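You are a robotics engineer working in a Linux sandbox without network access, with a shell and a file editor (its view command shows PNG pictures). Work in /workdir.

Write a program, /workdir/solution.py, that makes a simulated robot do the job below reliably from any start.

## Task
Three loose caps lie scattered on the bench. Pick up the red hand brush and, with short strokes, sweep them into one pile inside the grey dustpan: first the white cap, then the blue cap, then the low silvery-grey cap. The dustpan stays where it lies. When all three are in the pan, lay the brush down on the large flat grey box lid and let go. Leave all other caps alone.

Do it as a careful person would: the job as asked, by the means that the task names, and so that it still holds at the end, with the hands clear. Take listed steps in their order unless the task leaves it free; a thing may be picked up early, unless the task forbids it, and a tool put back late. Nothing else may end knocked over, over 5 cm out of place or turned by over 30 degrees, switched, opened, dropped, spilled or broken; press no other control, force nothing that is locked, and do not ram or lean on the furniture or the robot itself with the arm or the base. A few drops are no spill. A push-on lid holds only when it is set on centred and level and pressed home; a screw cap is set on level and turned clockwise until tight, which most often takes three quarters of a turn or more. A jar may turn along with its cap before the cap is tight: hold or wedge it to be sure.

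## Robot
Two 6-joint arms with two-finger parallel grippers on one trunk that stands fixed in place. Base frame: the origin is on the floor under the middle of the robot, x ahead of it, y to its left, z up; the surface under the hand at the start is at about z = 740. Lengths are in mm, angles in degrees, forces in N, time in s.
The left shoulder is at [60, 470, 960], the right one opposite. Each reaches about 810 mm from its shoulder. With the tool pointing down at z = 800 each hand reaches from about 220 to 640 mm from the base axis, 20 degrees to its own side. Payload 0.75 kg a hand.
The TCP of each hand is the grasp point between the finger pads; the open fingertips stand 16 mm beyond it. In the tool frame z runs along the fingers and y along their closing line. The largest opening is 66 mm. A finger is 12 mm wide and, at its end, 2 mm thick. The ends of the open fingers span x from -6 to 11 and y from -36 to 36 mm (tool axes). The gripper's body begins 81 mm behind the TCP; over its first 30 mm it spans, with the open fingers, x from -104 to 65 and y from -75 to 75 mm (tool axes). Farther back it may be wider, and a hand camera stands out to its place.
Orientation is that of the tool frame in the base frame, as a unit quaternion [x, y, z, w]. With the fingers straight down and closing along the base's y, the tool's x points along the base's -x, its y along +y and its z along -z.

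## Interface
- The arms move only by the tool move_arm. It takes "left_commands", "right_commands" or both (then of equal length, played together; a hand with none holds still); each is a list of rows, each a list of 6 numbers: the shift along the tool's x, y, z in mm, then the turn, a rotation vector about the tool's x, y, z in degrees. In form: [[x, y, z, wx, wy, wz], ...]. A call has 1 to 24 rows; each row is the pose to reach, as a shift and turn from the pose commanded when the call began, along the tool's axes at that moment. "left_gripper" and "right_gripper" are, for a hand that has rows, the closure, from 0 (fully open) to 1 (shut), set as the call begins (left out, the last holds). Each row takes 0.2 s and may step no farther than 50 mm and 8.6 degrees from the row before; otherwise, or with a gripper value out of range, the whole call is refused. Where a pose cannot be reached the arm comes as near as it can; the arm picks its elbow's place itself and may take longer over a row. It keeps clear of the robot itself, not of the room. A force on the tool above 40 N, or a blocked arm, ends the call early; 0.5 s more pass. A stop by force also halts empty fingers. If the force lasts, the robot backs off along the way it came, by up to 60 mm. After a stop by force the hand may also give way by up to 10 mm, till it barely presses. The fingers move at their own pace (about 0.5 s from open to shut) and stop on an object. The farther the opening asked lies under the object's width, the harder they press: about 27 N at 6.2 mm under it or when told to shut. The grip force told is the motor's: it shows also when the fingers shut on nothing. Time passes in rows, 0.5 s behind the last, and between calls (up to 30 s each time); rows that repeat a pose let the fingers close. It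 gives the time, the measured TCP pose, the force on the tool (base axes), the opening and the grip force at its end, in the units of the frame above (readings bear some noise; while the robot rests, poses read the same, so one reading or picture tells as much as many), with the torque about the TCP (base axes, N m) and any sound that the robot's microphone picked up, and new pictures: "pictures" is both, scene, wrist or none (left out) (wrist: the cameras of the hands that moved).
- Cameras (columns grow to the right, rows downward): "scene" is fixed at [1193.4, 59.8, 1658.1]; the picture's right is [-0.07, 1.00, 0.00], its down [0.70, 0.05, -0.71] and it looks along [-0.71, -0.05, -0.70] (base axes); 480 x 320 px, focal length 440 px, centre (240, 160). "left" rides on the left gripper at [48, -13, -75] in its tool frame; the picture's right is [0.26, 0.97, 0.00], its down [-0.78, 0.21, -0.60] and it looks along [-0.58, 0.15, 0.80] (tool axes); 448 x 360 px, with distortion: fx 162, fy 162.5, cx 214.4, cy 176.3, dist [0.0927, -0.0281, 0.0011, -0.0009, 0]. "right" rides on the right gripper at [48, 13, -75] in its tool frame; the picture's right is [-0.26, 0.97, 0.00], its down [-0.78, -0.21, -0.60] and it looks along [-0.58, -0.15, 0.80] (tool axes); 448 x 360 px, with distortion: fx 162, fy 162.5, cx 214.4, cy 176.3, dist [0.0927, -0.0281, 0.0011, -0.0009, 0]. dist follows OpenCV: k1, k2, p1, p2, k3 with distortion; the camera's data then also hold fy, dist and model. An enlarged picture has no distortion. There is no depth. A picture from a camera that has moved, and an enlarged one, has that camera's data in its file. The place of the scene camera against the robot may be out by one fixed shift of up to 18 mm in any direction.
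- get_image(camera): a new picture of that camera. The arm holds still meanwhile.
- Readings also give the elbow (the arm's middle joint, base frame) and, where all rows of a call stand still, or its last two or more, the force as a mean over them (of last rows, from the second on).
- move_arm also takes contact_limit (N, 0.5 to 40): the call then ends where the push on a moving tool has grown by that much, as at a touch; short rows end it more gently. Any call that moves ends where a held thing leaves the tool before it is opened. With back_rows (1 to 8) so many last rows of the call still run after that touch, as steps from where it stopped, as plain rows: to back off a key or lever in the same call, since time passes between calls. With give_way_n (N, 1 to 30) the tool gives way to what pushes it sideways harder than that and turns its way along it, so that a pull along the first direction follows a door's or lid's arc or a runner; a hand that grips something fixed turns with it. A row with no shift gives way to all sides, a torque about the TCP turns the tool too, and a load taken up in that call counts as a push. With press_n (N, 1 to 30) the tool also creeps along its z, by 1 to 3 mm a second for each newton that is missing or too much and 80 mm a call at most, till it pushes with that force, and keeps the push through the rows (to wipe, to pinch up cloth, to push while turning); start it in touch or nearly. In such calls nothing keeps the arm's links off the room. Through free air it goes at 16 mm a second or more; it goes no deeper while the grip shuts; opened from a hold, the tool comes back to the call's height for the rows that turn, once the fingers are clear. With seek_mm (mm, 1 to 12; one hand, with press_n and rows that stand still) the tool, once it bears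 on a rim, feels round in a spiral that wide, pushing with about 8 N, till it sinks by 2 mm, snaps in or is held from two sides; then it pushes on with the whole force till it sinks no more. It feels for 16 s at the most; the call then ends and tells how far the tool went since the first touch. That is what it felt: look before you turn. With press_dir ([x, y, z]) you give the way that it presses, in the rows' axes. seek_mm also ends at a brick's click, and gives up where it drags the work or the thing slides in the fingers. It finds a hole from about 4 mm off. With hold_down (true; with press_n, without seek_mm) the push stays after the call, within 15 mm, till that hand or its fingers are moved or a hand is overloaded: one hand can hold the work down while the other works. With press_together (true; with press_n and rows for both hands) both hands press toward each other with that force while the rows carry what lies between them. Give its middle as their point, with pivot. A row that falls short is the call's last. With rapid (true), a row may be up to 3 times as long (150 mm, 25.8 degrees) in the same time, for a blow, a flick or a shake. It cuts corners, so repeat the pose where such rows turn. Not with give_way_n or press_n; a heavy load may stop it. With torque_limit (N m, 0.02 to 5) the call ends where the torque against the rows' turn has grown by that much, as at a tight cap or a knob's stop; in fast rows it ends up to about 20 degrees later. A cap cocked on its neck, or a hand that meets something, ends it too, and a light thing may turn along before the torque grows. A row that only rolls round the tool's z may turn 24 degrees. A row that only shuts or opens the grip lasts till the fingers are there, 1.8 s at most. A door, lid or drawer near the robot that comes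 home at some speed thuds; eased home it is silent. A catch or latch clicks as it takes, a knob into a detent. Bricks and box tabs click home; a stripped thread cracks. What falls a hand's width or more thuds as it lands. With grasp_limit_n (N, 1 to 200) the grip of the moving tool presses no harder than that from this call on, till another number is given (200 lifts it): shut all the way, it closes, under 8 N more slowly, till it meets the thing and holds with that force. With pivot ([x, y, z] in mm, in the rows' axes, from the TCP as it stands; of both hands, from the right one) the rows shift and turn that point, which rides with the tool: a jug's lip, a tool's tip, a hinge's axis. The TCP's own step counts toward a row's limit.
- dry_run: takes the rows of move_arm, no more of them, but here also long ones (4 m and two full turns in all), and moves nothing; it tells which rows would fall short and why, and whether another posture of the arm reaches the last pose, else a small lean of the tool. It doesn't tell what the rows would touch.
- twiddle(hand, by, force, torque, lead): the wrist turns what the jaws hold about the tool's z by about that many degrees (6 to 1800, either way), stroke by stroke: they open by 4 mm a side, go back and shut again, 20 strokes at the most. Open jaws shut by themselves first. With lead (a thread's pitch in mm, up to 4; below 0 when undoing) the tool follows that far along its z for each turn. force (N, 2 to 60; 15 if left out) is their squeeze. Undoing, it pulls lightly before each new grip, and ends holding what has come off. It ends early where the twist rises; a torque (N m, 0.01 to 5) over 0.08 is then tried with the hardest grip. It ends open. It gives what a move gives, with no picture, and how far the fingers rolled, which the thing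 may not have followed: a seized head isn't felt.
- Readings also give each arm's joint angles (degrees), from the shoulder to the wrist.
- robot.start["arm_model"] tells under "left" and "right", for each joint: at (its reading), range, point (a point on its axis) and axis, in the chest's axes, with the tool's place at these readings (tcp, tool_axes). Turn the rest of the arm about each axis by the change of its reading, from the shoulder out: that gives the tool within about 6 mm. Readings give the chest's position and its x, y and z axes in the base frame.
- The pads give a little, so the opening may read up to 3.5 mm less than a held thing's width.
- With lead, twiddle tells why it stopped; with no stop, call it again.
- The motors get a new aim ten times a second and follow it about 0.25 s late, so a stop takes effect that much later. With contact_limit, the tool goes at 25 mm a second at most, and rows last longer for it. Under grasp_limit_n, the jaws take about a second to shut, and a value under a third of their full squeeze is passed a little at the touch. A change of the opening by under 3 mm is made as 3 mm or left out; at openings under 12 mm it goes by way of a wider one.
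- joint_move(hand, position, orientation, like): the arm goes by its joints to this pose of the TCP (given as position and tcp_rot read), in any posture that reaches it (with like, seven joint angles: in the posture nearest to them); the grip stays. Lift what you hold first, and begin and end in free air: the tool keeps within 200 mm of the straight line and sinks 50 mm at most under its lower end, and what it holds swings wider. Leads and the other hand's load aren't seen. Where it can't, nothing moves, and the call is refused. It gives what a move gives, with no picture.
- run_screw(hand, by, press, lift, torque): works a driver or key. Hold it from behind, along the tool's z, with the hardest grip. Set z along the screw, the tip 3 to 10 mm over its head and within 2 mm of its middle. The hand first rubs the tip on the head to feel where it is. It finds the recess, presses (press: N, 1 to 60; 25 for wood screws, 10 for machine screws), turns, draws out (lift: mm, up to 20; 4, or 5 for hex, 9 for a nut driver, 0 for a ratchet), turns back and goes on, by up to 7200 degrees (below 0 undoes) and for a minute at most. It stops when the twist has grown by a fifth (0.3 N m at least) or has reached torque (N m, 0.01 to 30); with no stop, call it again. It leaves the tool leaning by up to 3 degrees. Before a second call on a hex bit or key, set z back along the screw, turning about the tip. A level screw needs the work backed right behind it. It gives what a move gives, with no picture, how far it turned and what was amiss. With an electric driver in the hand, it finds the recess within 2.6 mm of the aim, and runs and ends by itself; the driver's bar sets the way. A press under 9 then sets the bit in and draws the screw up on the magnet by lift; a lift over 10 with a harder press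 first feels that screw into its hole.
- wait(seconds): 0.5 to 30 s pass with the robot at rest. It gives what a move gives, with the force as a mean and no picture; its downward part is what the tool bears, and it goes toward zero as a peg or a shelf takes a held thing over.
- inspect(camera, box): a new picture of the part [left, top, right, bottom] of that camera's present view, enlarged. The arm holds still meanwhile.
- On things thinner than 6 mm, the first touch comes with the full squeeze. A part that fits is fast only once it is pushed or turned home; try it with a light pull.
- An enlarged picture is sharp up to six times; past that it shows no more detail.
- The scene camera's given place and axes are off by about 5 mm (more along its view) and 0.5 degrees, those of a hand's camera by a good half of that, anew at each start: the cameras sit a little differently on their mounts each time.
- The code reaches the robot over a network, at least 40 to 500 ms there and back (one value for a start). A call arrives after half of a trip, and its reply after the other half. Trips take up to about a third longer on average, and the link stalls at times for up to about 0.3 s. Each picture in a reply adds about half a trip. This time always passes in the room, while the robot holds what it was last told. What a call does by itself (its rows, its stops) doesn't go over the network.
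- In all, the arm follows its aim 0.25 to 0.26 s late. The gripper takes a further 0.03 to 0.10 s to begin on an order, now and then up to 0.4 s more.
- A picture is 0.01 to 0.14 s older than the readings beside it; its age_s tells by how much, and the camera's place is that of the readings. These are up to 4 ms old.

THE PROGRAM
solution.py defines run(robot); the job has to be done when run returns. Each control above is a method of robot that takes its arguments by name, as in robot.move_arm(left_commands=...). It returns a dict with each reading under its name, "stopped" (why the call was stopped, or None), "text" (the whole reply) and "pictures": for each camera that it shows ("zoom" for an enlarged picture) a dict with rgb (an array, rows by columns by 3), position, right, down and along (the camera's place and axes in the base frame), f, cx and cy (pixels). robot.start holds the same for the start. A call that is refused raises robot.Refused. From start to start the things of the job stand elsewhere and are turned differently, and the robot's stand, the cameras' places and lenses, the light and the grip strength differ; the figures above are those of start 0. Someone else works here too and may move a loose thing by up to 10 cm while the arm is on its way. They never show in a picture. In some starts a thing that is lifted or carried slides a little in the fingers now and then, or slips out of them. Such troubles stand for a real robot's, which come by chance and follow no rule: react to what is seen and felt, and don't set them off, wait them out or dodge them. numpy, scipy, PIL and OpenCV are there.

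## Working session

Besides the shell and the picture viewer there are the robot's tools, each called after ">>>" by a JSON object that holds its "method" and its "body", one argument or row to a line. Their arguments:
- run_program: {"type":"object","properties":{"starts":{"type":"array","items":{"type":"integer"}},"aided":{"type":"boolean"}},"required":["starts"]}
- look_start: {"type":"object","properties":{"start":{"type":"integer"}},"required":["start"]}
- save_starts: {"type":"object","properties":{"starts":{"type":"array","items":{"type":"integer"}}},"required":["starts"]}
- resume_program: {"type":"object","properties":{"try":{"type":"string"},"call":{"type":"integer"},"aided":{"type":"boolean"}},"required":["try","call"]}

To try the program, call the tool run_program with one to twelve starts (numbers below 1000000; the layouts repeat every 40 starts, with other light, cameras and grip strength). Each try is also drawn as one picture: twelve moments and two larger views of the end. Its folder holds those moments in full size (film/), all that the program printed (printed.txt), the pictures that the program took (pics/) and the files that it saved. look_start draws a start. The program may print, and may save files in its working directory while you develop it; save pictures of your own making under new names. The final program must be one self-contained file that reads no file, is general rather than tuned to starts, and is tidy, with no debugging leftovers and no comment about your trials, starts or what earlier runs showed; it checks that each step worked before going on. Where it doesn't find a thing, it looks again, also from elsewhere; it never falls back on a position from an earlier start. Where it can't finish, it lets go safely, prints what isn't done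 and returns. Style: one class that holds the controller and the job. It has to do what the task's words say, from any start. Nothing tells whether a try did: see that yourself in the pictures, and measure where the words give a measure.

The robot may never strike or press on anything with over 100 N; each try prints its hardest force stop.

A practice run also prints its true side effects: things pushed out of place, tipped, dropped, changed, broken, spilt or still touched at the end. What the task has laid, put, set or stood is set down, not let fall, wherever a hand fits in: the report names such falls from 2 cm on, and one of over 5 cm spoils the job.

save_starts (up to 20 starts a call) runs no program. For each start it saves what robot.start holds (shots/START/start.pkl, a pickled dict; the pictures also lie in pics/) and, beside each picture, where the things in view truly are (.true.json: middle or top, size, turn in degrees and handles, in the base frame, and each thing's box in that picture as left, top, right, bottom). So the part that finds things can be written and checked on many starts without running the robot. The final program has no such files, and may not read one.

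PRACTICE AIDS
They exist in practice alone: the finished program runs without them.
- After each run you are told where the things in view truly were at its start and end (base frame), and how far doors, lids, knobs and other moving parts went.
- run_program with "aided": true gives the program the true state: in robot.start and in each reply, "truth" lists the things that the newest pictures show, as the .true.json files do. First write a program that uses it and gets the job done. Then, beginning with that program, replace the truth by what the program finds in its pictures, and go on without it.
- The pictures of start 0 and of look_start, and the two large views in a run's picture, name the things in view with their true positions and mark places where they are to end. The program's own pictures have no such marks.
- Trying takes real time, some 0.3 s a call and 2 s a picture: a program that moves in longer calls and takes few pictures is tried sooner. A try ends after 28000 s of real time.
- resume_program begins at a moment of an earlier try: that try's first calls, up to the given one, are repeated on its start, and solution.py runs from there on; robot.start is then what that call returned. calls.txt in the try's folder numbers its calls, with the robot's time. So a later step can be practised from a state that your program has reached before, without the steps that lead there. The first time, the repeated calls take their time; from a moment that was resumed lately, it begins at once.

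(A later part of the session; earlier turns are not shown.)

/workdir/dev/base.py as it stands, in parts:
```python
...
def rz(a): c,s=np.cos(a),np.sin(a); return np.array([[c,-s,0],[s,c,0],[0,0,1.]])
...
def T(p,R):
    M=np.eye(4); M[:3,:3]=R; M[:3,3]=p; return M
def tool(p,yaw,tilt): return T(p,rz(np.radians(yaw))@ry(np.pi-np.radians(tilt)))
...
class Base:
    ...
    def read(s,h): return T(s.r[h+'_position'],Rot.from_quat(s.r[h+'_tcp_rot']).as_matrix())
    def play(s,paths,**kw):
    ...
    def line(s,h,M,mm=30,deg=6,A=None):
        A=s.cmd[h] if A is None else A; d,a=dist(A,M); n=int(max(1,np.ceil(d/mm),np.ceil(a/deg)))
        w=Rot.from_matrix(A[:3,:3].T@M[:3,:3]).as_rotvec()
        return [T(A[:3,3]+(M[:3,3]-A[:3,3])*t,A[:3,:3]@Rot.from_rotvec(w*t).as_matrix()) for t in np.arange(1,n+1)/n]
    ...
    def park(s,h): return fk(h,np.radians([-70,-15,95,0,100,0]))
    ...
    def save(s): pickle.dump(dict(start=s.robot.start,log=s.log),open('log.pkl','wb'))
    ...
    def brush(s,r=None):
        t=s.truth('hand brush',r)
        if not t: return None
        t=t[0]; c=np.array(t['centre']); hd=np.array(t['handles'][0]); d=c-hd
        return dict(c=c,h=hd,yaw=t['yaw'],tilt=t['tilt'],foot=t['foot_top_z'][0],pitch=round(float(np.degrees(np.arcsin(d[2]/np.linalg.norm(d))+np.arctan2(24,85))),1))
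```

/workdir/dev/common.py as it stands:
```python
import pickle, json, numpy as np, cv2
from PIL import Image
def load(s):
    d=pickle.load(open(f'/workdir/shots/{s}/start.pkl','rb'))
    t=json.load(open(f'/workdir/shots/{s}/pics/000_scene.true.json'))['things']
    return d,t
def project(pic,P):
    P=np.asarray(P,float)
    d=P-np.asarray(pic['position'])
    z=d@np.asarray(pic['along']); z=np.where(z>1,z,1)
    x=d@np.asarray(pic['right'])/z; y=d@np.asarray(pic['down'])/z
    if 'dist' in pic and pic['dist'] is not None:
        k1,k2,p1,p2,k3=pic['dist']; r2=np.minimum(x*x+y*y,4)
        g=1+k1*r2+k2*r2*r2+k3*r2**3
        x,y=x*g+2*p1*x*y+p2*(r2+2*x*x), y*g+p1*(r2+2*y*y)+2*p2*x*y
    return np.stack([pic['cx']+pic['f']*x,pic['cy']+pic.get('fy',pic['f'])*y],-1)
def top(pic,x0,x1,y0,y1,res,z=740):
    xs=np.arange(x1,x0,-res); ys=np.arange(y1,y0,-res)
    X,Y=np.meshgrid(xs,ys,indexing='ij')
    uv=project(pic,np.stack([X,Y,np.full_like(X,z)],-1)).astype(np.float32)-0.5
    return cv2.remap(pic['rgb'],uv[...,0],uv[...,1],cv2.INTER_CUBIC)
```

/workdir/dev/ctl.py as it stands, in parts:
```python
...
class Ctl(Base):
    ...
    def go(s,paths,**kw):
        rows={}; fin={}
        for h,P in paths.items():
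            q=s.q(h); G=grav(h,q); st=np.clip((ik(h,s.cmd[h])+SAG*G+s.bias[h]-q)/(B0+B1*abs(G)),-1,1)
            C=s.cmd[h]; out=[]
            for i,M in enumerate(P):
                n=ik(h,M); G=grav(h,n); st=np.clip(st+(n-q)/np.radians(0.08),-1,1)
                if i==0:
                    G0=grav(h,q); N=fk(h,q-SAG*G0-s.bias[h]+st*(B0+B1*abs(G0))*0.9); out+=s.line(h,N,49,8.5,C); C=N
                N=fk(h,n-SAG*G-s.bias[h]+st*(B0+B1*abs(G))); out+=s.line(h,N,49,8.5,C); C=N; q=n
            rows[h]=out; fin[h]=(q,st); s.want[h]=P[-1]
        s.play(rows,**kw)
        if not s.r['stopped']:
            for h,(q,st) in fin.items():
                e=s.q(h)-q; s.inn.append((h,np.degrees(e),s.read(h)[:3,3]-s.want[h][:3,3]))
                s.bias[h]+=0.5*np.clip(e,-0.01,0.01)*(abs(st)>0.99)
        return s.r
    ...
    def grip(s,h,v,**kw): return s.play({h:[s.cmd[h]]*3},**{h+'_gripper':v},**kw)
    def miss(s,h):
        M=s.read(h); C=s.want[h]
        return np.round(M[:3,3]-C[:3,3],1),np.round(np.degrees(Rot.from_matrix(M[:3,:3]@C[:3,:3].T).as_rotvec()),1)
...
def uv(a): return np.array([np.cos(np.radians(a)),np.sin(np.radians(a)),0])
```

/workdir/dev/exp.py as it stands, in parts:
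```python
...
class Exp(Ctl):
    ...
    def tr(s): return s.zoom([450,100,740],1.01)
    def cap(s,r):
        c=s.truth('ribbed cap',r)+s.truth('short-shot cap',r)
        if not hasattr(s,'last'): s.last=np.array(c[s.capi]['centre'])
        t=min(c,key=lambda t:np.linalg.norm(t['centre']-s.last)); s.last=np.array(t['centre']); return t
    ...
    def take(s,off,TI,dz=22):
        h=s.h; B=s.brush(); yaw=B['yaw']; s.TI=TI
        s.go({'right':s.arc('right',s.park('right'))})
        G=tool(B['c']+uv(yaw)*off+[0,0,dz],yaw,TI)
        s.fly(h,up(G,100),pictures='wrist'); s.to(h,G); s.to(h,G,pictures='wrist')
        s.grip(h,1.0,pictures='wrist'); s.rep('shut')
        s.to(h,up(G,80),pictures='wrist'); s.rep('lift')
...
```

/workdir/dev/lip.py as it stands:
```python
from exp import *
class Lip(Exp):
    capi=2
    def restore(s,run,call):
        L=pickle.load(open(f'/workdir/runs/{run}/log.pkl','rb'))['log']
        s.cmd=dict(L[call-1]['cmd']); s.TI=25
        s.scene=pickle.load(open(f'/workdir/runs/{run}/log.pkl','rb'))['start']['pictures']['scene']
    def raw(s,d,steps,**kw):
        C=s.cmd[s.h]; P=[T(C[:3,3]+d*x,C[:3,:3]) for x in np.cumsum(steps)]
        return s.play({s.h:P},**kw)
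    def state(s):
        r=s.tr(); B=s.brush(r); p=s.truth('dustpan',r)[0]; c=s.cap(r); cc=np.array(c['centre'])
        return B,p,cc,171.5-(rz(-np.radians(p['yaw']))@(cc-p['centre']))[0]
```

```bash
cd /workdir; cat >> dev/lip.py <<'E'
    def pose(s,p,head,roll=0):
        M=tool(p,head,s.TI); return T(p,Rot.from_rotvec(np.radians(roll)*uv(head)).as_matrix()@M[:3,:3])
    def lower(s,p,head,z,roll=0):
        h=s.h; M=s.read(h)
        s.to(h,T([M[0,3],M[1,3],865],M[:3,:3]))
        p=np.array([p[0],p[1],s.zt+z]); G=s.pose(p,head,roll)
        s.to(h,up(G,865-p[2])); s.to(h,up(G,10),15); B=s.brush(s.tr()); 
        s.zt=s.read(h)[2,3]-(B['foot']-740); s.TI+=np.clip(-B['pitch'],-3,3)*0.7
        p[2]=s.zt+z; G=s.pose(p,head,roll); s.to(h,G,15)
        return G
    def trial(s,v,z,gap,run=15,ang=0,roll=0,rise=6,upto=45):
        h=s.h; B,p,c,lip=s.state(); a=p['yaw']+180; d=uv(a); head=a-90
        if lip>-15:
            G=s.lower(c+d*62-uv(head)*28,head,11)
            s.to(h,T(G[:3,3]-d*(30+lip+29+gap),G[:3,:3]),25)
            B,p,c,lip=s.state()
        head+=ang
        G=s.lower(c-uv(a+ang)*(32+run)-uv(head)*28,head,z,roll)
        B,p,c,lip0=s.state(); L=run+upto-lip0
        n=int(np.ceil(L/v)); C=s.cmd[h]; P=[]
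        for i in range(1,n+1):
            x=min(i*v,L); P.append(T(C[:3,3]+d*x+[0,0,rise*np.clip((x-run+lip0+20)/65,0,1)],C[:3,:3]))
        s.play({h:P},rapid=v>49)
        B1,p1,c1,lip=s.state()
        print(f'v{v} z{z} gap{-lip0-29:.0f} run{run} ang{ang} roll{roll}: foot {B["foot"]:.0f}>{B1["foot"]:.0f} pitch {B["pitch"]} pan moved {np.linalg.norm(np.subtract(p1["centre"],p["centre"])):.0f} lip {lip:.0f} capz {c1[2]:.0f} tilt {s.cap(s.log[-1]["r"])["tilt"]}')
        return np.array(p1['centre'])
E
cat > solution.py <<'E'
import sys; sys.path.insert(0,'/workdir/dev')
from lip import *
def run(robot):
    b=Lip(robot); b.restore('013_start34',28); b.last=np.array([321,409,748.]); b.zt=812
    for a in [(45,5,10),(45,5,10),(45,5,25),(45,9,10),(45,2,10),(70,5,10),(35,5,10),(35,5,10),(25,5,10),(25,9,10)]:
        p=b.trial(*a,upto=70)
        if p[0]>680: break
    b.save()
E
```

```text
(no output)
```

>>> {"method": "resume_program", "body": {
  "try": "013_start34",
  "call": 28,
  "aided": true
}}

```text
start 34: the program ran to its end; ended at 160 s after 125 calls; force stops 0; side effects: none; picture: runs/015_start34/film.png
truly, at the start (base frame, mm): hand brush middle [312.0, -122.0, 779.0], turned -64.0 degrees; ribbed cap middle [560.0, 93.0, 753.0], turned -35.0 degrees; dustpan middle [526.0, 422.0, 772.0], turned -174.0 degrees; ribbed cap middle [414.0, 77.0, 753.0], turned -71.0 degrees; short-shot cap middle [251.0, 136.0, 748.0], turned 29.0 degrees; packing box lid middle [566.0, -251.0, 749.0], turned 82.0 degrees
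truly, at the end (base frame, mm): hand brush middle [348.0, 490.0, 762.0], turned -86.0 degrees; ribbed cap middle [560.0, 93.0, 753.0], turned -35.0 degrees; dustpan middle [526.0, 422.0, 772.0], turned -174.0 degrees; ribbed cap middle [414.0, 77.0, 753.0], turned -71.0 degrees; short-shot cap middle [374.0, 407.0, 758.0], turned 1.0 degrees; packing box lid middle [566.0, -251.0, 749.0], turned 82.0 degrees
v45 z5 gap5 run15 ang0 roll0: foot 748>748 pitch -2.1 pan moved 0 lip 61 capz 755 tilt 4
v45 z5 gap0 run15 ang0 roll0: foot 744>746 pitch 0.6 pan moved 0 lip 63 capz 754 tilt 4
v45 z5 gap39 run15 ang0 roll0: foot 766>768 pitch 1.4 pan moved 0 lip -68 capz 748 tilt 0
v45 z9 gap39 run15 ang0 roll0: foot 768>769 pitch 0.0 pan moved 0 lip -68 capz 748 tilt 0
v45 z2 gap39 run15 ang0 roll0: foot 769>769 pitch 0.6 pan moved 0 lip -68 capz 748 tilt 0
v70 z5 gap39 run15 ang0 roll0: foot 771>770 pitch -0.2 pan moved 0 lip -68 capz 748 tilt 0
STOP stopped in row 5 (left hand): the held thing left the tool; the commanded pose is now the measured one
v35 z5 gap39 run15 ang0 roll0: foot 761>706 pitch -0.8 pan moved 0 lip 19 capz 758 tilt 18
v35 z5 gap-48 run15 ang0 roll0: foot 706>706 pitch 23.6 pan moved 0 lip 19 capz 758 tilt 18
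v25 z5 gap-48 run15 ang0 roll0: foot 706>706 pitch 23.6 pan moved 0 lip 19 capz 758 tilt 18
v25 z9 gap-48 run15 ang0 roll0: foot 706>706 pitch 23.6 pan moved 0 lip 19 capz 758 tilt 18
```

```bash
cd /workdir; sed -i 's/s.to(h,T(G\[:3,3\]-d\*(30+lip+29+gap),G\[:3,:3\]),25)/s.to(h,T(G[:3,3]-d*(22+lip+29+gap),G[:3,:3]),15)/' dev/lip.py
cat > solution.py <<'E'
import sys; sys.path.insert(0,'/workdir/dev')
from lip import *
def run(robot):
    b=Lip(robot); b.restore('013_start34',28); b.last=np.array([321,409,748.]); b.zt=812
    for a in [(45,2,8),(45,9,8),(45,12,8),(70,5,8),(45,5,8,5),(45,5,8,10,20),(35,5,8),(35,5,8),(30,5,8),(30,9,8),(25,5,8),(25,9,8),(25,2,8)]:
        if len(a)==3: a=a+(10,)
        p=b.trial(*a,upto=70)
        if p[0]>680 or b.r['stopped']: break
    b.save()
E
```

```text
(no output)
```

>>> {"method": "resume_program", "body": {
  "try": "013_start34",
  "call": 28,
  "aided": true
}}

```text
start 34: the program ran to its end; ended at 228 s after 201 calls; force stops 0; side effects: none; picture: runs/016_start34/film.png
truly, at the start (base frame, mm): hand brush middle [312.0, -122.0, 779.0], turned -64.0 degrees; ribbed cap middle [560.0, 93.0, 753.0], turned -35.0 degrees; dustpan middle [526.0, 422.0, 772.0], turned -174.0 degrees; ribbed cap middle [414.0, 77.0, 753.0], turned -71.0 degrees; short-shot cap middle [251.0, 136.0, 748.0], turned 29.0 degrees; packing box lid middle [566.0, -251.0, 749.0], turned 82.0 degrees
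truly, at the end (base frame, mm): hand brush middle [500.0, 476.0, 783.0], turned -85.0 degrees; ribbed cap middle [560.0, 93.0, 753.0], turned -35.0 degrees; dustpan middle [558.0, 428.0, 772.0], turned -171.0 degrees; ribbed cap middle [414.0, 77.0, 753.0], turned -71.0 degrees; short-shot cap middle [450.0, 411.0, 754.0], turned -91.0 degrees; packing box lid middle [566.0, -251.0, 749.0], turned 82.0 degrees
v45 z2 gap5 run10 ang0 roll0: foot 746>745 pitch -2.1 pan moved 0 lip 61 capz 755 tilt 4
v45 z9 gap-4 run10 ang0 roll0: foot 749>749 pitch 0.0 pan moved 0 lip 62 capz 754 tilt 4
v45 z12 gap12 run10 ang0 roll0: foot 753>756 pitch 0.0 pan moved 0 lip 38 capz 755 tilt 10
v70 z5 gap-47 run10 ang0 roll0: foot 744>748 pitch 0.6 pan moved 0 lip 62 capz 754 tilt 4
v45 z5 gap17 run5 ang0 roll0: foot 747>747 pitch 0.0 pan moved 33 lip 28 capz 754 tilt 10
v45 z5 gap18 run10 ang20 roll0: foot 746>748 pitch 0.1 pan moved 0 lip 68 capz 754 tilt 4
v35 z5 gap13 run10 ang0 roll0: foot 746>747 pitch 0.7 pan moved 0 lip 62 capz 754 tilt 4
STOP stopped in row 1 (left hand): the held thing left the tool; the commanded pose is now the measured one
v35 z5 gap-91 run10 ang0 roll0: foot 744>744 pitch -0.1 pan moved 0 lip 62 capz 754 tilt 4
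v30 z5 gap-91 run10 ang0 roll0: foot 744>744 pitch -0.1 pan moved 0 lip 62 capz 754 tilt 4
v30 z9 gap-91 run10 ang0 roll0: foot 744>744 pitch -0.1 pan moved 0 lip 62 capz 754 tilt 4
v25 z5 gap-91 run10 ang0 roll0: foot 744>744 pitch -0.1 pan moved 0 lip 62 capz 754 tilt 4
v25 z9 gap-91 run10 ang0 roll0: foot 744>744 pitch -0.1 pan moved 0 lip 62 capz 754 tilt 4
v25 z2 gap-91 run10 ang0 roll0: foot 744>744 pitch -0.1 pan moved 0 lip 62 capz 754 tilt 4
```

```bash
cd /workdir; cat > dev/slip.py <<'E'
import sys; sys.path.insert(0,'/workdir/dev')
from ctl import *
L=pickle.load(open(f'/workdir/runs/{sys.argv[1]}/log.pkl','rb'))['log']; h=sys.argv[2]
np.set_printoptions(precision=0,suppress=True)
last=None
for i,l in enumerate(L):
    r=l['r']
    if h+'_position' in r: last=r
    if r.get('stopped'): print(i,r['stopped'][:70])
    t=[t for t in r.get('truth',[]) if t['name']=='hand brush']
    if t and last:
        t=t[0]; g=np.array(t['centre'])+30*uv(t['yaw']); 
        print(i,last['time_s'],'w',last[h+'_gripper_width'],last[h+'_gripper_force'],'tcp',np.array(last[h+'_position']),'rel',rz(-np.radians(t['yaw']))@(np.array(last[h+'_position'])-t['centre']),t['tilt'],t['foot_top_z'])
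E
python3 dev/slip.py 016_start34 left | head -38; python3 dev/slip.py 015_start34 left | sed -n 8,30p
```

```text
1 41.5 w 35.5 28.3 tcp [264. 435. 865.] rel [34.  6. 25.] 5 [789.0, 891.0]
2 42.5 w 35.5 28.4 tcp [275. 432. 864.] rel [34.  6. 24.] 5 [789.0, 891.0]
3 44.0 w 35.5 28.6 tcp [274. 433. 823.] rel [31.  7. 24.] 4 [750.0, 849.0]
4 44.0 w 35.5 28.6 tcp [274. 433. 823.] rel [31.  7. 24.] 4 [750.0, 848.0]
5 45.1 w 35.5 28.6 tcp [274. 433. 815.] rel [29.  7. 26.] 2 [746.0, 833.0]
6 45.1 w 35.5 28.6 tcp [274. 433. 815.] rel [29.  7. 26.] 2 [746.0, 833.0]
7 46.5 w 35.5 28.3 tcp [382. 446. 816.] rel [30.  7. 26.] 2 [745.0, 835.0]
8 46.5 w 35.5 28.3 tcp [382. 446. 816.] rel [30.  6. 26.] 3 [745.0, 835.0]
9 46.5 w 35.5 28.3 tcp [382. 446. 816.] rel [30.  6. 26.] 3 [745.0, 835.0]
10 48.1 w 35.5 28.6 tcp [382. 445. 863.] rel [31.  7. 26.] 3 [791.0, 882.0]
11 49.7 w 35.5 28.2 tcp [476. 445. 864.] rel [30.  5. 27.] 3 [791.0, 883.0]
12 50.9 w 35.5 27.9 tcp [475. 444. 834.] rel [30.  6. 27.] 3 [762.0, 853.0]
13 50.9 w 35.5 27.9 tcp [475. 444. 834.] rel [30.  6. 27.] 3 [761.0, 852.0]
14 52.1 w 35.5 28.5 tcp [476. 446. 823.] rel [29.  6. 28.] 1 [754.0, 837.0]
15 54.7 w 35.5 28.3 tcp [357. 433. 825.] rel [29.  7. 27.] 0 [758.0, 837.0]
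16 54.7 w 35.5 28.3 tcp [357. 433. 825.] rel [29.  8. 27.] 0 [758.0, 837.0]
17 56.1 w 35.5 28.2 tcp [359. 435. 866.] rel [30.  7. 28.] 1 [797.0, 879.0]
18 57.5 w 35.6 28.5 tcp [286. 429. 866.] rel [31.  8. 32.] 1 [794.0, 874.0]
19 58.9 w 35.6 28.4 tcp [283. 428. 832.] rel [30.  8. 31.] 0 [762.0, 840.0]
20 58.9 w 35.6 28.4 tcp [283. 428. 832.] rel [30.  8. 31.] 0 [762.0, 840.0]
21 60.1 w 35.6 28.1 tcp [284. 429. 819.] rel [28.  8. 31.] 0 [749.0, 827.0]
22 60.1 w 35.6 28.1 tcp [284. 429. 819.] rel [28.  8. 31.] 0 [749.0, 827.0]
23 61.5 w 35.6 28.5 tcp [384. 440. 820.] rel [28.  8. 30.] 1 [749.0, 830.0]
24 61.5 w 35.6 28.5 tcp [384. 440. 820.] rel [28.  7. 30.] 1 [749.0, 830.0]
25 61.5 w 35.6 28.5 tcp [384. 440. 820.] rel [28.  7. 30.] 1 [749.0, 830.0]
26 63.1 w 35.6 28.1 tcp [385. 439. 865.] rel [30.  7. 31.] 1 [792.0, 876.0]
27 64.7 w 35.6 28.5 tcp [476. 440. 864.] rel [29.  5. 32.] 1 [791.0, 873.0]
28 66.1 w 35.6 28.3 tcp [476. 438. 831.] rel [28.  7. 31.] 1 [759.0, 841.0]
29 66.1 w 35.6 28.3 tcp [476. 438. 831.] rel [28.  7. 32.] 1 [758.0, 840.0]
30 67.3 w 35.6 28.6 tcp [475. 440. 824.] rel [28.  6. 32.] 0 [753.0, 831.0]
31 69.9 w 35.6 28.6 tcp [358. 428. 826.] rel [27.  8. 32.] 1 [754.0, 835.0]
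32 69.9 w 35.6 28.6 tcp [358. 428. 826.] rel [27.  8. 32.] 1 [754.0, 835.0]
33 71.3 w 35.6 28.8 tcp [360. 429. 865.] rel [29.  7. 32.] 1 [794.0, 872.0]
34 72.9 w 35.6 28.1 tcp [271. 422. 866.] rel [30.  8. 32.] 0 [794.0, 873.0]
35 74.3 w 35.6 28.1 tcp [268. 423. 835.] rel [29.  9. 31.] 1 [763.0, 845.0]
36 74.3 w 35.6 28.1 tcp [268. 423. 835.] rel [29.  9. 31.] 1 [762.0, 845.0]
37 75.5 w 35.6 28.5 tcp [269. 423. 824.] rel [29.  9. 31.] 0 [754.0, 833.0]
38 75.5 w 35.6 28.5 tcp [269. 423. 824.] rel [29.  9. 31.] 0 [753.0, 833.0]
8 46.5 w 35.5 28.3 tcp [382. 446. 818.] rel [30.  6. 25.] 2 [748.0, 838.0]
9 46.5 w 35.5 28.3 tcp [382. 446. 818.] rel [30.  6. 25.] 2 [748.0, 838.0]
10 48.1 w 35.5 28.6 tcp [382. 445. 863.] rel [31.  6. 26.] 3 [792.0, 882.0]
11 49.7 w 35.5 28.2 tcp [475. 443. 864.] rel [30.  5. 27.] 3 [791.0, 883.0]
12 51.0 w 35.5 27.9 tcp [474. 442. 834.] rel [30.  7. 26.] 3 [761.0, 853.0]
13 51.0 w 35.5 27.9 tcp [474. 442. 834.] rel [30.  7. 26.] 3 [761.0, 852.0]
14 52.1 w 35.5 28.5 tcp [474. 444. 823.] rel [28.  7. 27.] 1 [754.0, 837.0]
15 54.1 w 35.5 28.3 tcp [348. 430. 824.] rel [29.  7. 27.] 0 [758.0, 836.0]
16 54.1 w 35.5 28.3 tcp [348. 430. 824.] rel [29.  8. 27.] 0 [758.0, 836.0]
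17 55.5 w 35.5 28.2 tcp [350. 431. 866.] rel [30.  7. 28.] 1 [797.0, 878.0]
18 57.1 w 35.5 28.4 tcp [275. 424. 865.] rel [30.  7. 27.] 0 [798.0, 877.0]
19 58.7 w 35.5 28.3 tcp [276. 425. 827.] rel [29.  8. 27.] 0 [760.0, 840.0]
20 58.7 w 35.5 28.3 tcp [276. 425. 827.] rel [29.  8. 27.] 0 [760.0, 840.0]
21 60.0 w 35.5 28.0 tcp [276. 425. 812.] rel [28.  8. 27.] 1 [745.0, 825.0]
22 60.0 w 35.5 28.0 tcp [276. 425. 812.] rel [28.  8. 27.] 1 [744.0, 825.0]
23 61.4 w 35.5 28.4 tcp [384. 437. 813.] rel [28.  8. 27.] 1 [746.0, 826.0]
24 61.4 w 35.5 28.4 tcp [384. 437. 813.] rel [28.  7. 27.] 1 [746.0, 826.0]
25 61.4 w 35.5 28.4 tcp [384. 437. 813.] rel [28.  7. 27.] 1 [746.0, 826.0]
26 63.2 w 35.5 28.0 tcp [386. 437. 865.] rel [30.  7. 28.] 1 [796.0, 879.0]
27 64.8 w 35.5 28.4 tcp [478. 441. 865.] rel [29.  6. 28.] 1 [795.0, 878.0]
28 66.2 w 35.5 28.2 tcp [477. 442. 828.] rel [29.  6. 27.] 1 [760.0, 841.0]
29 66.2 w 35.5 28.2 tcp [477. 442. 828.] rel [28.  6. 28.] 1 [760.0, 841.0]
30 67.4 w 35.5 28.5 tcp [477. 442. 819.] rel [28.  7. 28.] 1 [751.0, 832.0]
```

```bash
cd /workdir; python3 dev/slip.py 016_start34 left | sed -n 39,125p | awk 'NR%3==0 || /stopped/' ; python3 dev/slip.py 015_start34 left | sed -n 31,90p | awk 'NR%3==0 || /stopped/'; python3 dev/slip.py 013_start34 left | awk 'NR%2==0' | head -12
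```

```text
41 76.9 w 35.6 28.2 tcp [384. 435. 827.] rel [29.  7. 31.] 1 [756.0, 836.0]
44 81.3 w 35.6 28.2 tcp [452. 439. 832.] rel [28.  6. 32.] 1 [760.0, 842.0]
47 84.7 w 35.6 28.4 tcp [358. 428. 826.] rel [27.  7. 32.] 1 [753.0, 835.0]
50 87.3 w 35.6 28.8 tcp [329. 418. 864.] rel [29.  8. 32.] 0 [792.0, 871.0]
53 89.9 w 35.6 28.5 tcp [329. 419. 816.] rel [28.  8. 31.] 1 [744.0, 826.0]
56 90.9 w 35.6 28.5 tcp [385. 426. 819.] rel [28.  7. 32.] 1 [748.0, 827.0]
59 94.1 w 35.6 28.8 tcp [477. 431. 864.] rel [29.  6. 32.] 1 [792.0, 872.0]
62 96.7 w 35.6 29.0 tcp [478. 432. 823.] rel [28.  6. 32.] 0 [751.0, 831.0]
65 100.7 w 35.6 28.6 tcp [359. 421. 865.] rel [30.  7. 31.] 1 [793.0, 874.0]
68 103.7 w 35.6 28.7 tcp [270. 413. 826.] rel [28.  8. 32.] 1 [754.0, 836.0]
71 106.3 w 35.6 28.6 tcp [386. 427. 818.] rel [28.  8. 31.] 1 [747.0, 827.0]
74 107.9 w 35.6 28.8 tcp [389. 426. 865.] rel [30.  6. 31.] 1 [792.0, 875.0]
77 110.9 w 35.6 28.8 tcp [476. 421. 833.] rel [28.  7. 32.] 1 [760.0, 842.0]
80 114.2 w 35.6 28.7 tcp [392. 408. 825.] rel [28.  8. 38.] 1 [747.0, 827.0]
83 118.9 w 35.5 28.4 tcp [295. 379. 827.] rel [29.  7. 41.] 2 [745.0, 826.0]
86 120.1 w 35.5 27.9 tcp [299. 382. 828.] rel [29.  7. 42.] 2 [746.0, 826.0]
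89 121.5 w 35.5 27.9 tcp [422. 401. 830.] rel [28.  6. 42.] 1 [748.0, 829.0]
92 126.1 w 35.5 28.2 tcp [510. 451. 842.] rel [28.  6. 42.] 1 [758.0, 841.0]
95 129.9 w 35.5 28.4 tcp [389. 432. 836.] rel [28.  7. 42.] 1 [754.0, 834.0]
98 132.9 w 35.5 27.9 tcp [301. 422. 865.] rel [29.  7. 42.] 1 [782.0, 863.0]
101 135.3 w 35.5 28.2 tcp [298. 423. 828.] rel [29.  9. 42.] 1 [746.0, 826.0]
104 136.9 w 35.5 27.9 tcp [415. 442. 829.] rel [28.  7. 42.] 1 [747.0, 826.0]
107 140.1 w 35.5 28.0 tcp [506. 448. 865.] rel [28.  5. 43.] 1 [781.0, 863.0]
110 142.5 w 35.5 27.8 tcp [506. 448. 834.] rel [28.  5. 43.] 1 [751.0, 831.0]
111 stopped in row 1 (left hand): the held thing left the tool; the comman
112 143.5 w 0.0 23.8 tcp [506. 447. 833.] rel [29.  4. 50.] 1 [744.0, 822.0]
115 148.1 w 0.0 23.5 tcp [406. 432. 843.] rel [ 36. -98.  60.] 1 [744.0, 822.0]
118 149.3 w 0.0 23.1 tcp [406. 432. 847.] rel [ 36. -97.  64.] 1 [744.0, 822.0]
121 150.3 w 0.0 22.7 tcp [426. 435. 862.] rel [ 34. -78.  79.] 1 [744.0, 822.0]
124 154.3 w 0.0 23.5 tcp [507. 449. 860.] rel [28.  5. 77.] 1 [744.0, 822.0]
33 70.9 w 35.5 28.7 tcp [334. 428. 866.] rel [29.  7. 28.] 1 [798.0, 878.0]
36 73.9 w 35.5 28.0 tcp [238. 422. 833.] rel [29.  8. 27.] 1 [765.0, 847.0]
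39 76.7 w 35.5 28.1 tcp [383. 437. 836.] rel [29.  8. 28.] 1 [768.0, 849.0]
42 78.3 w 35.5 28.0 tcp [383. 435. 883.] rel [30.  7. 29.] 2 [813.0, 895.0]
45 81.9 w 35.6 28.1 tcp [231. 419. 846.] rel [31.  9. 35.] 1 [772.0, 850.0]
48 84.9 w 35.6 28.3 tcp [376. 434. 842.] rel [29.  8. 34.] 2 [769.0, 848.0]
51 86.3 w 35.6 28.3 tcp [373. 430. 878.] rel [30.  8. 36.] 3 [801.0, 884.0]
54 89.9 w 35.6 28.4 tcp [228. 417. 845.] rel [30.  9. 37.] 2 [769.0, 848.0]
57 92.9 w 35.6 28.4 tcp [372. 434. 846.] rel [29.  9. 37.] 3 [769.0, 849.0]
60 94.2 w 35.6 28.3 tcp [368. 426. 883.] rel [29. 10. 38.] 4 [801.0, 889.0]
63 98.1 w 35.6 28.4 tcp [221. 416. 855.] rel [31. 10. 37.] 3 [777.0, 859.0]
66 101.0 w 35.6 28.4 tcp [377. 436. 847.] rel [30.  8. 36.] 2 [770.0, 852.0]
69 102.4 w 35.6 28.5 tcp [373. 428. 875.] rel [29.  9. 38.] 3 [794.0, 879.0]
72 106.1 w 35.6 28.6 tcp [222. 418. 854.] rel [32. 10. 36.] 2 [777.0, 858.0]
75 stopped in row 5 (left hand): the held thing left the tool; the comman
77 110.2 w 0.0 23.2 tcp [378. 437. 842.] rel [55. 26. 80.] 76 [706.0, 819.0]
80 114.0 w 0.0 23.4 tcp [438. 438. 820.] rel [58. 86. 58.] 76 [706.0, 819.0]
83 117.4 w 0.0 23.4 tcp [353. 431. 848.] rel [59.  1. 86.] 76 [706.0, 819.0]
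86 119.8 w 0.0 22.6 tcp [332. 430. 852.] rel [ 59. -20.  90.] 76 [706.0, 819.0]
89 122.6 w 0.0 22.9 tcp [334. 429. 889.] rel [ 60. -19. 127.] 76 [706.0, 819.0]
1 6.4 w 66.0 0.0 tcp [ 322.  148. 1045.] rel [-238.  127.  266.] 0 [740.0, 818.0]
3 11.1 w 66.0 0.1 tcp [ 326. -148.  798.] rel [29.  1. 19.] 0 [740.0, 818.0]
5 13.6 w 36.1 30.0 tcp [ 323. -148.  796.] rel [27.  3. 17.] 2 [740.0, 819.0]
7 15.4 w 35.6 28.3 tcp [ 326. -149.  879.] rel [28.  0. 17.] 4 [819.0, 905.0]
9 15.4 w 35.6 28.3 tcp [ 326. -149.  879.] rel [28.  0. 15.] 4 [821.0, 906.0]
11 21.9 w 35.5 28.0 tcp [320.  59. 818.] rel [34.  2. 25.] 5 [745.0, 842.0]
13 23.1 w 35.5 28.2 tcp [321.  57. 819.] rel [34.  2. 24.] 5 [746.0, 844.0]
15 25.9 w 35.5 28.5 tcp [342. 153. 819.] rel [33.  3. 24.] 4 [748.0, 843.0]
17 28.6 w 35.5 28.2 tcp [364. 246. 820.] rel [32.  4. 24.] 4 [751.0, 842.0]
19 31.4 w 35.5 28.3 tcp [385. 341. 820.] rel [32.  4. 24.] 3 [753.0, 840.0]
21 33.1 w 35.5 28.5 tcp [383. 325. 890.] rel [33.  5. 24.] 4 [821.0, 912.0]
23 37.1 w 35.5 28.2 tcp [263. 433. 878.] rel [34.  6. 25.] 5 [801.0, 905.0]
```

```bash
cd /workdir; python3 - <<'E'
import sys; sys.path.insert(0,'dev')
from common import *
for s in range(40):
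    d,t=load(s)
    g=lambda n:[x for x in t if x['name']==n]
    b=g('hand brush'); p=g('dustpan'); l=g('packing box lid')
    caps=sorted(g('ribbed cap')+g('short-shot cap'),key=lambda c:-c['centre'][0])
    f=lambda x:(int(x['centre'][0]),int(x['centre'][1]),int(x['yaw']))
    print(s,'B',f(b[0]) if b else None,int(np.hypot(b[0]['centre'][0]-60,b[0]['centre'][1]-470)) if b else '','P',f(p[0]) if p else None,'L',f(l[0]) if l else None,[f(c)[:2] for c in caps])
E
```

```text
0 B (349, -351, -46) 870 P (494, 318, -87) L (620, -324, 85) [(607, -54), (436, -46), (331, 56)]
1 B (344, -335, 6) 853 P (631, 334, 136) L (640, -290, -90) [(593, -17), (430, -25), (343, 98)]
2 B (279, -293, 63) 793 P (627, 219, 151) L (555, -273, -88) [(568, -47), (390, -55), (231, 39)]
3 B (240, -185, -80) 679 P (425, 294, -91) L (540, -340, -90) [(566, -104), (337, -46), (269, 49)]
4 B (379, -182, 100) 725 P (572, 293, 62) L (567, -292, 87) [(526, -41), (400, 10), (264, 94)]
5 B (254, -257, -87) 752 P (584, 315, -33) L (480, -322, 162) [(623, -106), (411, 12), (247, 86)]
6 B (322, -199, 41) 718 P (538, 385, -23) L (597, -276, -81) [(607, 80), (462, 77), (256, 123)]
7 B (361, -276, 88) 804 P (506, 302, 2) L (603, -290, 92) [(588, -30), (434, 5), (346, 107)]
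8 B (288, -254, -80) 759 P (520, 330, -120) L (537, -287, -89) [(618, 60), (354, 56), (249, 148)]
9 B (307, -247, 63) 758 P (627, 233, 171) L (590, -340, -90) [(596, -68), (411, -36), (246, 30)]
10 B (436, -242, 73) 805 P (640, 319, 59) L (640, -290, -90) [(593, 33), (450, 10), (345, 107)]
11 B (297, -315, 58) 819 P (575, 255, -81) L (540, -340, -90) [(551, -90), (350, -40), (252, 51)]
12 B (280, -231, 87) 734 P (599, 289, -129) L (557, -312, -88) [(572, -49), (397, 16), (298, 108)]
13 B (305, -335, 44) 841 P (657, 264, 101) L (565, -340, -90) [(558, -62), (381, 7), (278, 104)]
14 B (468, -232, 86) 811 P (620, 456, 171) L (640, -140, -90) [(704, 195), (450, 160), (271, 232)]
15 B (277, -456, 77) 951 P (593, 197, 159) L (590, -390, -90) [(618, -53), (413, -63), (346, 17)]
16 B (307, -410, 82) 914 P (655, 259, -171) L (557, -316, 93) [(571, -78), (383, -41), (253, 49)]
17 B (341, -376, 96) 891 P (507, 246, 109) L (540, -340, -90) [(604, -28), (354, -10), (280, 60)]
18 B (246, -210, 75) 704 P (548, 266, 7) L (540, -290, -90) [(566, -70), (354, 15), (281, 115)]
19 B (307, -340, 63) 846 P (634, 249, 161) L (590, -290, -90) [(592, -39), (384, -22), (275, 93)]
20 B (267, -291, 79) 788 P (484, 256, -82) L (504, -228, 103) [(559, 12), (361, 12), (276, 103)]
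21 B (328, -228, 104) 747 P (551, 448, 176) L (522, -320, 88) [(610, 97), (344, 168), (334, 55)]
22 B (424, -251, -97) 807 P (616, 387, -160) L (590, -240, -90) [(584, 71), (410, 91), (310, 151)]
23 B (361, -357, 1) 880 P (688, 329, 134) L (640, -290, -90) [(597, 28), (433, -5), (315, 100)]
24 B (319, -438, 44) 944 P (678, 148, 114) L (610, -477, 85) [(661, -135), (432, -140), (323, -49)]
25 B (320, -291, 32) 804 P (604, 387, 165) L (590, -190, -90) [(614, 99), (400, 110), (293, 202)]
26 B (322, -224, -153) 741 P (664, 377, 129) L (590, -240, -90) [(600, 56), (409, 62), (256, 132)]
27 B (292, -346, 54) 848 P (524, 424, -159) L (561, -237, 80) [(592, -13), (385, 61), (310, 160)]
28 B (325, -144, 28) 668 P (608, 429, -112) L (590, -190, -90) [(650, 112), (405, 121), (313, 202)]
29 B (327, -217, -86) 737 P (679, 266, 174) L (584, -324, -88) [(639, -80), (413, 7), (342, 103)]
30 B (266, -277, 71) 774 P (611, 285, 121) L (561, -350, -90) [(556, -84), (380, 3), (320, 110)]
31 B (340, -355, -90) 871 P (576, 268, 78) L (568, -399, -85) [(636, -111), (400, -40), (225, 39)]
32 B (350, -178, -116) 709 P (442, 395, -16) L (540, -240, -90) [(575, -25), (359, 72), (229, 154)]
33 B (390, -203, 45) 749 P (619, 378, 85) L (640, -240, -90) [(615, 75), (430, 73), (397, 164)]
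34 B (312, -122, -64) 643 P (526, 422, -174) L (566, -251, 82) [(560, 93), (414, 77), (251, 136)]
35 B (294, -236, 106) 743 P (494, 307, -20) L (540, -340, -90) [(593, -123), (350, -40), (264, 50)]
36 B (287, -445, 103) 942 P (463, 285, -175) L (513, -355, -80) [(600, -70), (340, -50), (247, 55)]
37 B (289, -409, 80) 908 P (526, 182, 44) L (548, -408, -90) [(619, -124), (402, -101), (263, -11)]
38 B (315, -217, -52) 732 P (508, 309, -64) L (590, -240, -90) [(598, -36), (400, 60), (233, 136)]
39 B (283, -339, 105) 839 P (547, 378, 120) L (540, -240, -90) [(604, 107), (350, 60), (261, 147)]
```

```bash
cd /workdir; cat >> dev/lip.py <<'E'
    def stage(s,c,to,zt):
        h=s.h; c=np.array(c,float); 
        a=np.degrees(np.arctan2(c[1]-470,c[0]-60))
        G=tool([*(c[:2]+27*uv(a+90)[:2]),zt],a,15)
        s.fly(h,up(G,90),left_gripper=0.45); s.to(h,up(G,15)); s.to(h,G,10); s.grip(h,1.0); s.to(h,up(G,50))
        G=tool([*(np.array(to)+27*uv(a+90)[:2]),zt+2],a,15)
        s.to(h,up(G,50)); s.to(h,G,12); s.grip(h,0.5); s.to(h,up(G,120)); s.grip(h,0)
        s.last=np.array([*to,750.])
    def trial2(s,v,z,gap,run=15,ang=0,roll=0,rise=6,upto=45):
        h=s.h; B,p,c,lip=s.state(); a=p['yaw']+180; d=uv(a); head=a-90
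        if lip>-20-gap:
            G=s.lower(c+d*55-uv(head)*40,head,11)
            s.to(h,T(G[:3,3]-d*(13+lip+29+gap),G[:3,:3]),20)
            B,p,c,lip=s.state()
        head+=ang
        G=s.lower(c-uv(a+ang)*(43+run)-uv(head)*40,head,z,roll)
        B,p,c,lip0=s.state(); L=run+upto-lip0
        n=int(np.ceil(L/v)); C=s.cmd[h]; P=[]
        for i in range(1,n+1):
            x=min(i*v,L); P.append(T(C[:3,3]+d*x+[0,0,rise*np.clip((x-run+lip0+20)/65,0,1)],C[:3,:3]))
        s.play({h:P},rapid=v>49)
        B1,p1,c1,lip=s.state()
        print(f'v{v} z{z} gap{-lip0-29:.0f} run{run} ang{ang} roll{roll} to{upto}: foot {B["foot"]:.0f}>{B1["foot"]:.0f} pan {np.linalg.norm(np.subtract(p1["centre"],p["centre"])):.0f} lip {lip:.0f} tilt {s.cap(s.log[-1]["r"])["tilt"]} deep {s.read(h)[2,3]-B1["c"][2]:.0f}')
        return np.array(p1['centre'])
E
cat > solution.py <<'E'
import sys; sys.path.insert(0,'/workdir/dev')
from lip import *
def run(robot):
    b=Lip(robot); b.stage([337,-46],[440,70],768); b.take(30,20,10); b.zt=795
    b.fly('left',tool([400,0,870],0,20))
    for v in (45,45,45,60,60,60,80,80,35,35,35,35,28,28,28,20,20,20,12,12):
        p=b.trial2(v,7,20,15,upto=20)
        if p[1]>400 or b.r['stopped']: break
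    b.save()
E
```

```text
(no output)
```

>>> {"method": "run_program", "body": {
  "starts": [3],
  "aided": true
}}

```text
start 3: the program crashed; ended at 23 s after 12 calls; force stops 0; side effects: none; picture: runs/017_start3/film.png
truly, at the start (base frame, mm): hand brush middle [240.0, -185.0, 779.0], turned -80.0 degrees; ribbed cap middle [566.0, -104.0, 753.0], turned 4.0 degrees; dustpan middle [425.0, 294.0, 772.0], turned -91.0 degrees; ribbed cap middle [337.0, -46.0, 753.0], turned 156.0 degrees; short-shot cap middle [269.0, 49.0, 748.0], turned -76.0 degrees; packing box lid middle [540.0, -340.0, 749.0], turned -90.0 degrees
truly, at the end (base frame, mm): hand brush middle [240.0, -185.0, 779.0], turned -80.0 degrees; ribbed cap middle [566.0, -104.0, 753.0], turned 4.0 degrees; dustpan middle [425.0, 294.0, 772.0], turned -91.0 degrees; ribbed cap middle [439.0, 71.0, 753.0], turned 156.0 degrees; short-shot cap middle [269.0, 49.0, 748.0], turned -76.0 degrees; packing box lid middle [540.0, -340.0, 749.0], turned -90.0 degrees
Traceback (most recent call last):
  File "solution.py", line 4, in run
    b=Lip(robot); b.stage([337,-46],[440,70],768); b.take(30,20,10); b.zt=795
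                                                   ~~~~~~^^^^^^^^^^
  File "/workdir/dev/exp.py", line 18, in take
    s.fly(h,up(G,100),pictures='wrist'); s.to(h,G); s.to(h,G,pictures='wrist')
    ~~~~~^^^^^^^^^^^^^^^^^^^^^^^^^^^^^^
  File "/workdir/dev/ctl.py", line 42, in fly
    def fly(s,h,M,**kw): return s.go({h:s.arc(h,M)},**kw)
                                ~~~~^^^^^^^^^^^^^^^^^^^^^
  File "/workdir/dev/ctl.py", line 17, in go
    n=ik(h,M); G=grav(h,n); st=np.clip(st+(n-q)/np.radians(0.08),-1,1)
                 ~~~~^^^^^
  File "/workdir/dev/hyst2.py", line 6, in grav
    m=-SIDE[h]; A=rz(m*q[0]); F=A@ry(q[1]+q[2]); G=F@rz(m*q[3]); R=G@ry(q[4])@rz(m*q[5])
                       ~^^^
TypeError: 'NoneType' object is not subscriptable
```

```bash
cd /workdir; cat >> dev/lip.py <<'E'
    def bring(s,to,yaw2,dz=12):
        h='right'; B=s.brush(s.tr()); yaw=B['yaw']
        s.go({'left':s.arc('left',s.park('left'))})
        G=tool(B['c']+uv(yaw)*30+[0,0,dz],yaw,0)
        s.fly(h,up(G,100)); s.to(h,up(G,20)); s.to(h,G,10); print(s.miss(h))
        s.grip(h,1.0); s.to(h,up(G,80)); print('lift',s.brush(s.tr()))
        G=tool([*to,779+dz],yaw2,0); s.fly(h,up(G,80)); s.to(h,up(G,15)); B=s.brush(s.tr()); print(B)
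        G=up(G,15+738-B['foot']); s.to(h,G,8); print('down',s.brush(s.tr()))
        s.grip(h,0.38); print('cage',s.brush(s.tr())); s.grip(h,0); s.to(h,up(G,100)); print('free',s.brush(s.tr()))
        s.go({'right':s.arc('right',s.park('right'))}); s.r['truth']=s.tr()['truth']
E
sed -i 's/b.take(30,20,10)/b.bring([380,-60],-50); b.take(30,20,10)/' solution.py
```

```text
(no output)
```

>>> {"method": "run_program", "body": {
  "starts": [3],
  "aided": true
}}

```text
start 3: the program ran to its end; ended at 127 s after 99 calls; force stops 0; side effects: dustpan was pushed out of place; hand brush is still touched; picture: runs/018_start3/film.png
truly, at the start (base frame, mm): hand brush middle [240.0, -185.0, 779.0], turned -80.0 degrees; ribbed cap middle [566.0, -104.0, 753.0], turned 4.0 degrees; dustpan middle [425.0, 294.0, 772.0], turned -91.0 degrees; ribbed cap middle [337.0, -46.0, 753.0], turned 156.0 degrees; short-shot cap middle [269.0, 49.0, 748.0], turned -76.0 degrees; packing box lid middle [540.0, -340.0, 749.0], turned -90.0 degrees
truly, at the end (base frame, mm): hand brush middle [357.0, 180.0, 779.0], turned 5.0 degrees; ribbed cap middle [566.0, -104.0, 753.0], turned 4.0 degrees; dustpan middle [413.0, 418.0, 772.0], turned -88.0 degrees; ribbed cap middle [424.0, 223.0, 759.0], turned -172.0 degrees; short-shot cap middle [269.0, 49.0, 748.0], turned -76.0 degrees; packing box lid middle [540.0, -340.0, 749.0], turned -90.0 degrees
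(array([-1., -2., -2.]), array([-0., -0., -0.]))
lift {'c': array([ 242., -183.,  860.]), 'h': array([ 225., -100.,  884.]), 'yaw': -79.0, 'tilt': 1, 'foot': 820.0, 'pitch': -0.0}
{'c': array([363., -36., 796.]), 'h': array([307.,  29., 818.]), 'yaw': -49.0, 'tilt': 2, 'foot': 753.0, 'pitch': 1.4}
down {'c': array([360., -35., 782.]), 'h': array([305.,  30., 804.]), 'yaw': -50.0, 'tilt': 1, 'foot': 740.0, 'pitch': 1.3}
cage {'c': array([363., -42., 779.]), 'h': array([312.,  26., 803.]), 'yaw': -52.0, 'tilt': 3, 'foot': 739.0, 'pitch': 0.0}
free {'c': array([361., -43., 779.]), 'h': array([309.,  24., 803.]), 'yaw': -52.0, 'tilt': 0, 'foot': 740.0, 'pitch': -0.0}
shut miss [ 1. -2.  1.] tilt 1 0.1 foot 740 zc 780 pan [425. 294. 772.] -91 cap [439.  70. 753.] 0 rel [-43. 130.] lip -52
lift miss [-1.  1. -8.] tilt 1 -0.7 foot 812 zc 853 pan [425. 294. 772.] -91 cap [439.  70. 753.] 0 rel [-39. 131.] lip -52
v45 z7 gap23 run15 ang0 roll0 to20: foot 748>740 pan 39 lip -27 tilt 7 deep 9
v45 z7 gap15 run15 ang0 roll0 to20: foot 747>739 pan 41 lip -25 tilt 13 deep 8
v45 z7 gap17 run15 ang0 roll0 to20: foot 746>739 pan 0 lip 19 tilt 9 deep 8
v60 z7 gap15 run15 ang0 roll0 to20: foot 747>739 pan 42 lip -24 tilt 14 deep 8
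```

```bash
cd /workdir; python3 - <<'E'
import pickle,numpy as np
L=pickle.load(open('runs/018_start3/log.pkl','rb'))['log']
for i,l in enumerate(L[36:62],37):
    r=l['r']; print(i,r.get('time_s'),r.get('left_position'),np.round(l['cmd']['left'][:3,3],1),r.get('left_wrist_force'))
E
python3 - <<'E'
import re
s=open('/workdir/dev/ctl.py').read()
s=s.replace("rows={}; fin={}","rows={}; fin={}; mm,dg=(149,25) if kw.get('rapid') else (49,8.5)")
s=s.replace("s.line(h,N,49,8.5,C)","s.line(h,N,mm,dg,C)")
open('/workdir/dev/ctl.py','w').write(s)
s=open('/workdir/dev/lip.py').read()
s=s.replace("n=int(np.ceil(L/v)); C=s.cmd[h]; P=[]\n        for i in range(1,n+1):\n            x=min(i*v,L); P.append(T(C[:3,3]+d*x+[0,0,rise*np.clip((x-run+lip0+20)/65,0,1)],C[:3,:3]))\n        s.play({h:P},rapid=v>49)\n        B1,p1,c1,lip=s.state()\n        print(f'v{v} z{z} gap{-lip0-29:.0f} run{run} ang{ang} roll{roll} to","n=int(np.ceil(L/v)); C=G; P=[]\n        for i in range(1,n+1):\n            x=L-(n-i)*v; P.append(T(C[:3,3]+d*x+[0,0,rise*np.clip((x-run+lip0+20)/65,0,1)],C[:3,:3]))\n        s.go({h:P},rapid=v>44)\n        B1,p1,c1,lip=s.state()\n        print(f'v{v} z{z} gap{-lip0-29:.0f} run{run} ang{ang} roll{roll} to")
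open('/workdir/dev/lip.py','w').write(s)
E
grep -n "s.go({h:P}" dev/lip.py
```

```text
37 65.0 [379.3, -67.3, 787.7] [387.2 -77.2 823.8] [-3.7, 5.6, -6.5]
38 66.6 [380.3, -68.8, 789.9] [387.2 -77.2 823.8] [9.2, -17.4, 0.4]
39 None None [387.2 -77.2 823.8] None
40 68.5 [378.7, -66.0, 861.4] [384.3 -73.  909.2] [-0.1, -1.9, -10.9]
41 None None [384.3 -73.  909.2] None
42 71.1 [399.7, 1.4, 864.3] [405.3  -1.2 903.5] [14.0, -24.4, -7.1]
43 None None [405.3  -1.2 903.5] None
44 72.3 [399.2, 2.9, 864.0] [405.5  -2.  902.6] [14.2, -24.4, -6.0]
45 73.4 [398.2, 13.5, 862.0] [403.7   9.3 899.1] [13.2, -24.4, -5.9]
46 75.0 [397.5, 12.6, 813.6] [401.7  10.7 822.4] [0.2, -3.7, 3.1]
47 None None [401.7  10.7 822.4] None
48 76.6 [398.3, 13.5, 797.8] [400.    9.  807.2] [1.9, -3.2, 3.8]
49 None None [400.    9.  807.2] None
50 77.9 [395.4, 97.3, 787.9] [401.5  96.2 810.9] [9.5, -15.4, -6.5]
51 None None [401.5  96.2 810.9] None
52 None None [401.5  96.2 810.9] None
53 80.0 [396.5, 97.9, 862.4] [402.6  90.4 897.7] [-0.4, 0.6, -11.2]
54 81.7 [398.3, 188.0, 864.8] [404.1 185.5 888.2] [11.1, -12.9, -7.0]
55 83.4 [399.5, 188.7, 814.3] [402.6 187.4 818.3] [0.8, -3.3, 4.4]
56 None None [402.6 187.4 818.3] None
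57 84.7 [400.1, 187.8, 803.9] [407.  182.5 811. ] [-8.8, 8.2, 2.4]
58 85.9 [399.6, 154.4, 800.5] [404.4 146.9 809.9] [-9.4, 12.2, 1.4]
59 None None [404.4 146.9 809.9] None
60 87.6 [399.4, 151.8, 861.5] [405.1 145.8 892.7] [-0.1, 0.0, -12.3]
61 89.4 [402.9, 61.8, 864.7] [407.8  54.5 878.1] [-9.2, 17.1, -2.4]
62 91.1 [403.4, 60.2, 808.3] [407.7  56.4 815.2] [1.0, -3.8, 3.3]
60:        s.go({h:P},rapid=v>44)
```

```bash
cd /workdir; cat > solution.py <<'E'
import sys; sys.path.insert(0,'/workdir/dev')
from lip import *
def run(robot):
    b=Lip(robot); b.restore('018_start3',42); b.TI=20; b.last=np.array([439,70,753.]); b.zt=790
    for v in (140,)*5+(100,)*5+(70,)*5:
        p=b.trial2(v,7,35,15,upto=50,rise=3)
        if p[1]>450 or b.r['stopped']: break
    b.save()
E
```

```text
(no output)
```

>>> {"method": "resume_program", "body": {
  "try": "018_start3",
  "call": 42,
  "aided": true
}}

```text
start 3: the program ran to its end; ended at 186 s after 112 calls; force stops 0; side effects: dustpan was pushed out of place; hand brush is still touched; picture: runs/019_start3/film.png
truly, at the start (base frame, mm): hand brush middle [240.0, -185.0, 779.0], turned -80.0 degrees; ribbed cap middle [566.0, -104.0, 753.0], turned 4.0 degrees; dustpan middle [425.0, 294.0, 772.0], turned -91.0 degrees; ribbed cap middle [337.0, -46.0, 753.0], turned 156.0 degrees; short-shot cap middle [269.0, 49.0, 748.0], turned -76.0 degrees; packing box lid middle [540.0, -340.0, 749.0], turned -90.0 degrees
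truly, at the end (base frame, mm): hand brush middle [359.0, 277.0, 786.0], turned 6.0 degrees; ribbed cap middle [566.0, -104.0, 753.0], turned 4.0 degrees; dustpan middle [412.0, 453.0, 772.0], turned -86.0 degrees; ribbed cap middle [421.0, 333.0, 760.0], turned 172.0 degrees; short-shot cap middle [269.0, 49.0, 748.0], turned -76.0 degrees; packing box lid middle [540.0, -340.0, 749.0], turned -90.0 degrees
v140 z7 gap30 run15 ang0 roll0 to50: foot 749>747 pan 71 lip -18 tilt 30 deep 10
v140 z7 gap31 run15 ang0 roll0 to50: foot 747>749 pan 0 lip 52 tilt 5 deep 9
v140 z7 gap30 run15 ang0 roll0 to50: foot 748>750 pan 1 lip 50 tilt 5 deep 9
v140 z7 gap32 run15 ang0 roll0 to50: foot 748>747 pan 0 lip 51 tilt 5 deep 10
v140 z7 gap33 run15 ang0 roll0 to50: foot 746>753 pan 0 lip 49 tilt 6 deep 9
v100 z7 gap29 run15 ang0 roll0 to50: foot 746>743 pan 78 lip -29 tilt 1 deep 10
v100 z7 gap31 run15 ang0 roll0 to50: foot 747>746 pan 9 lip 51 tilt 5 deep 10
```

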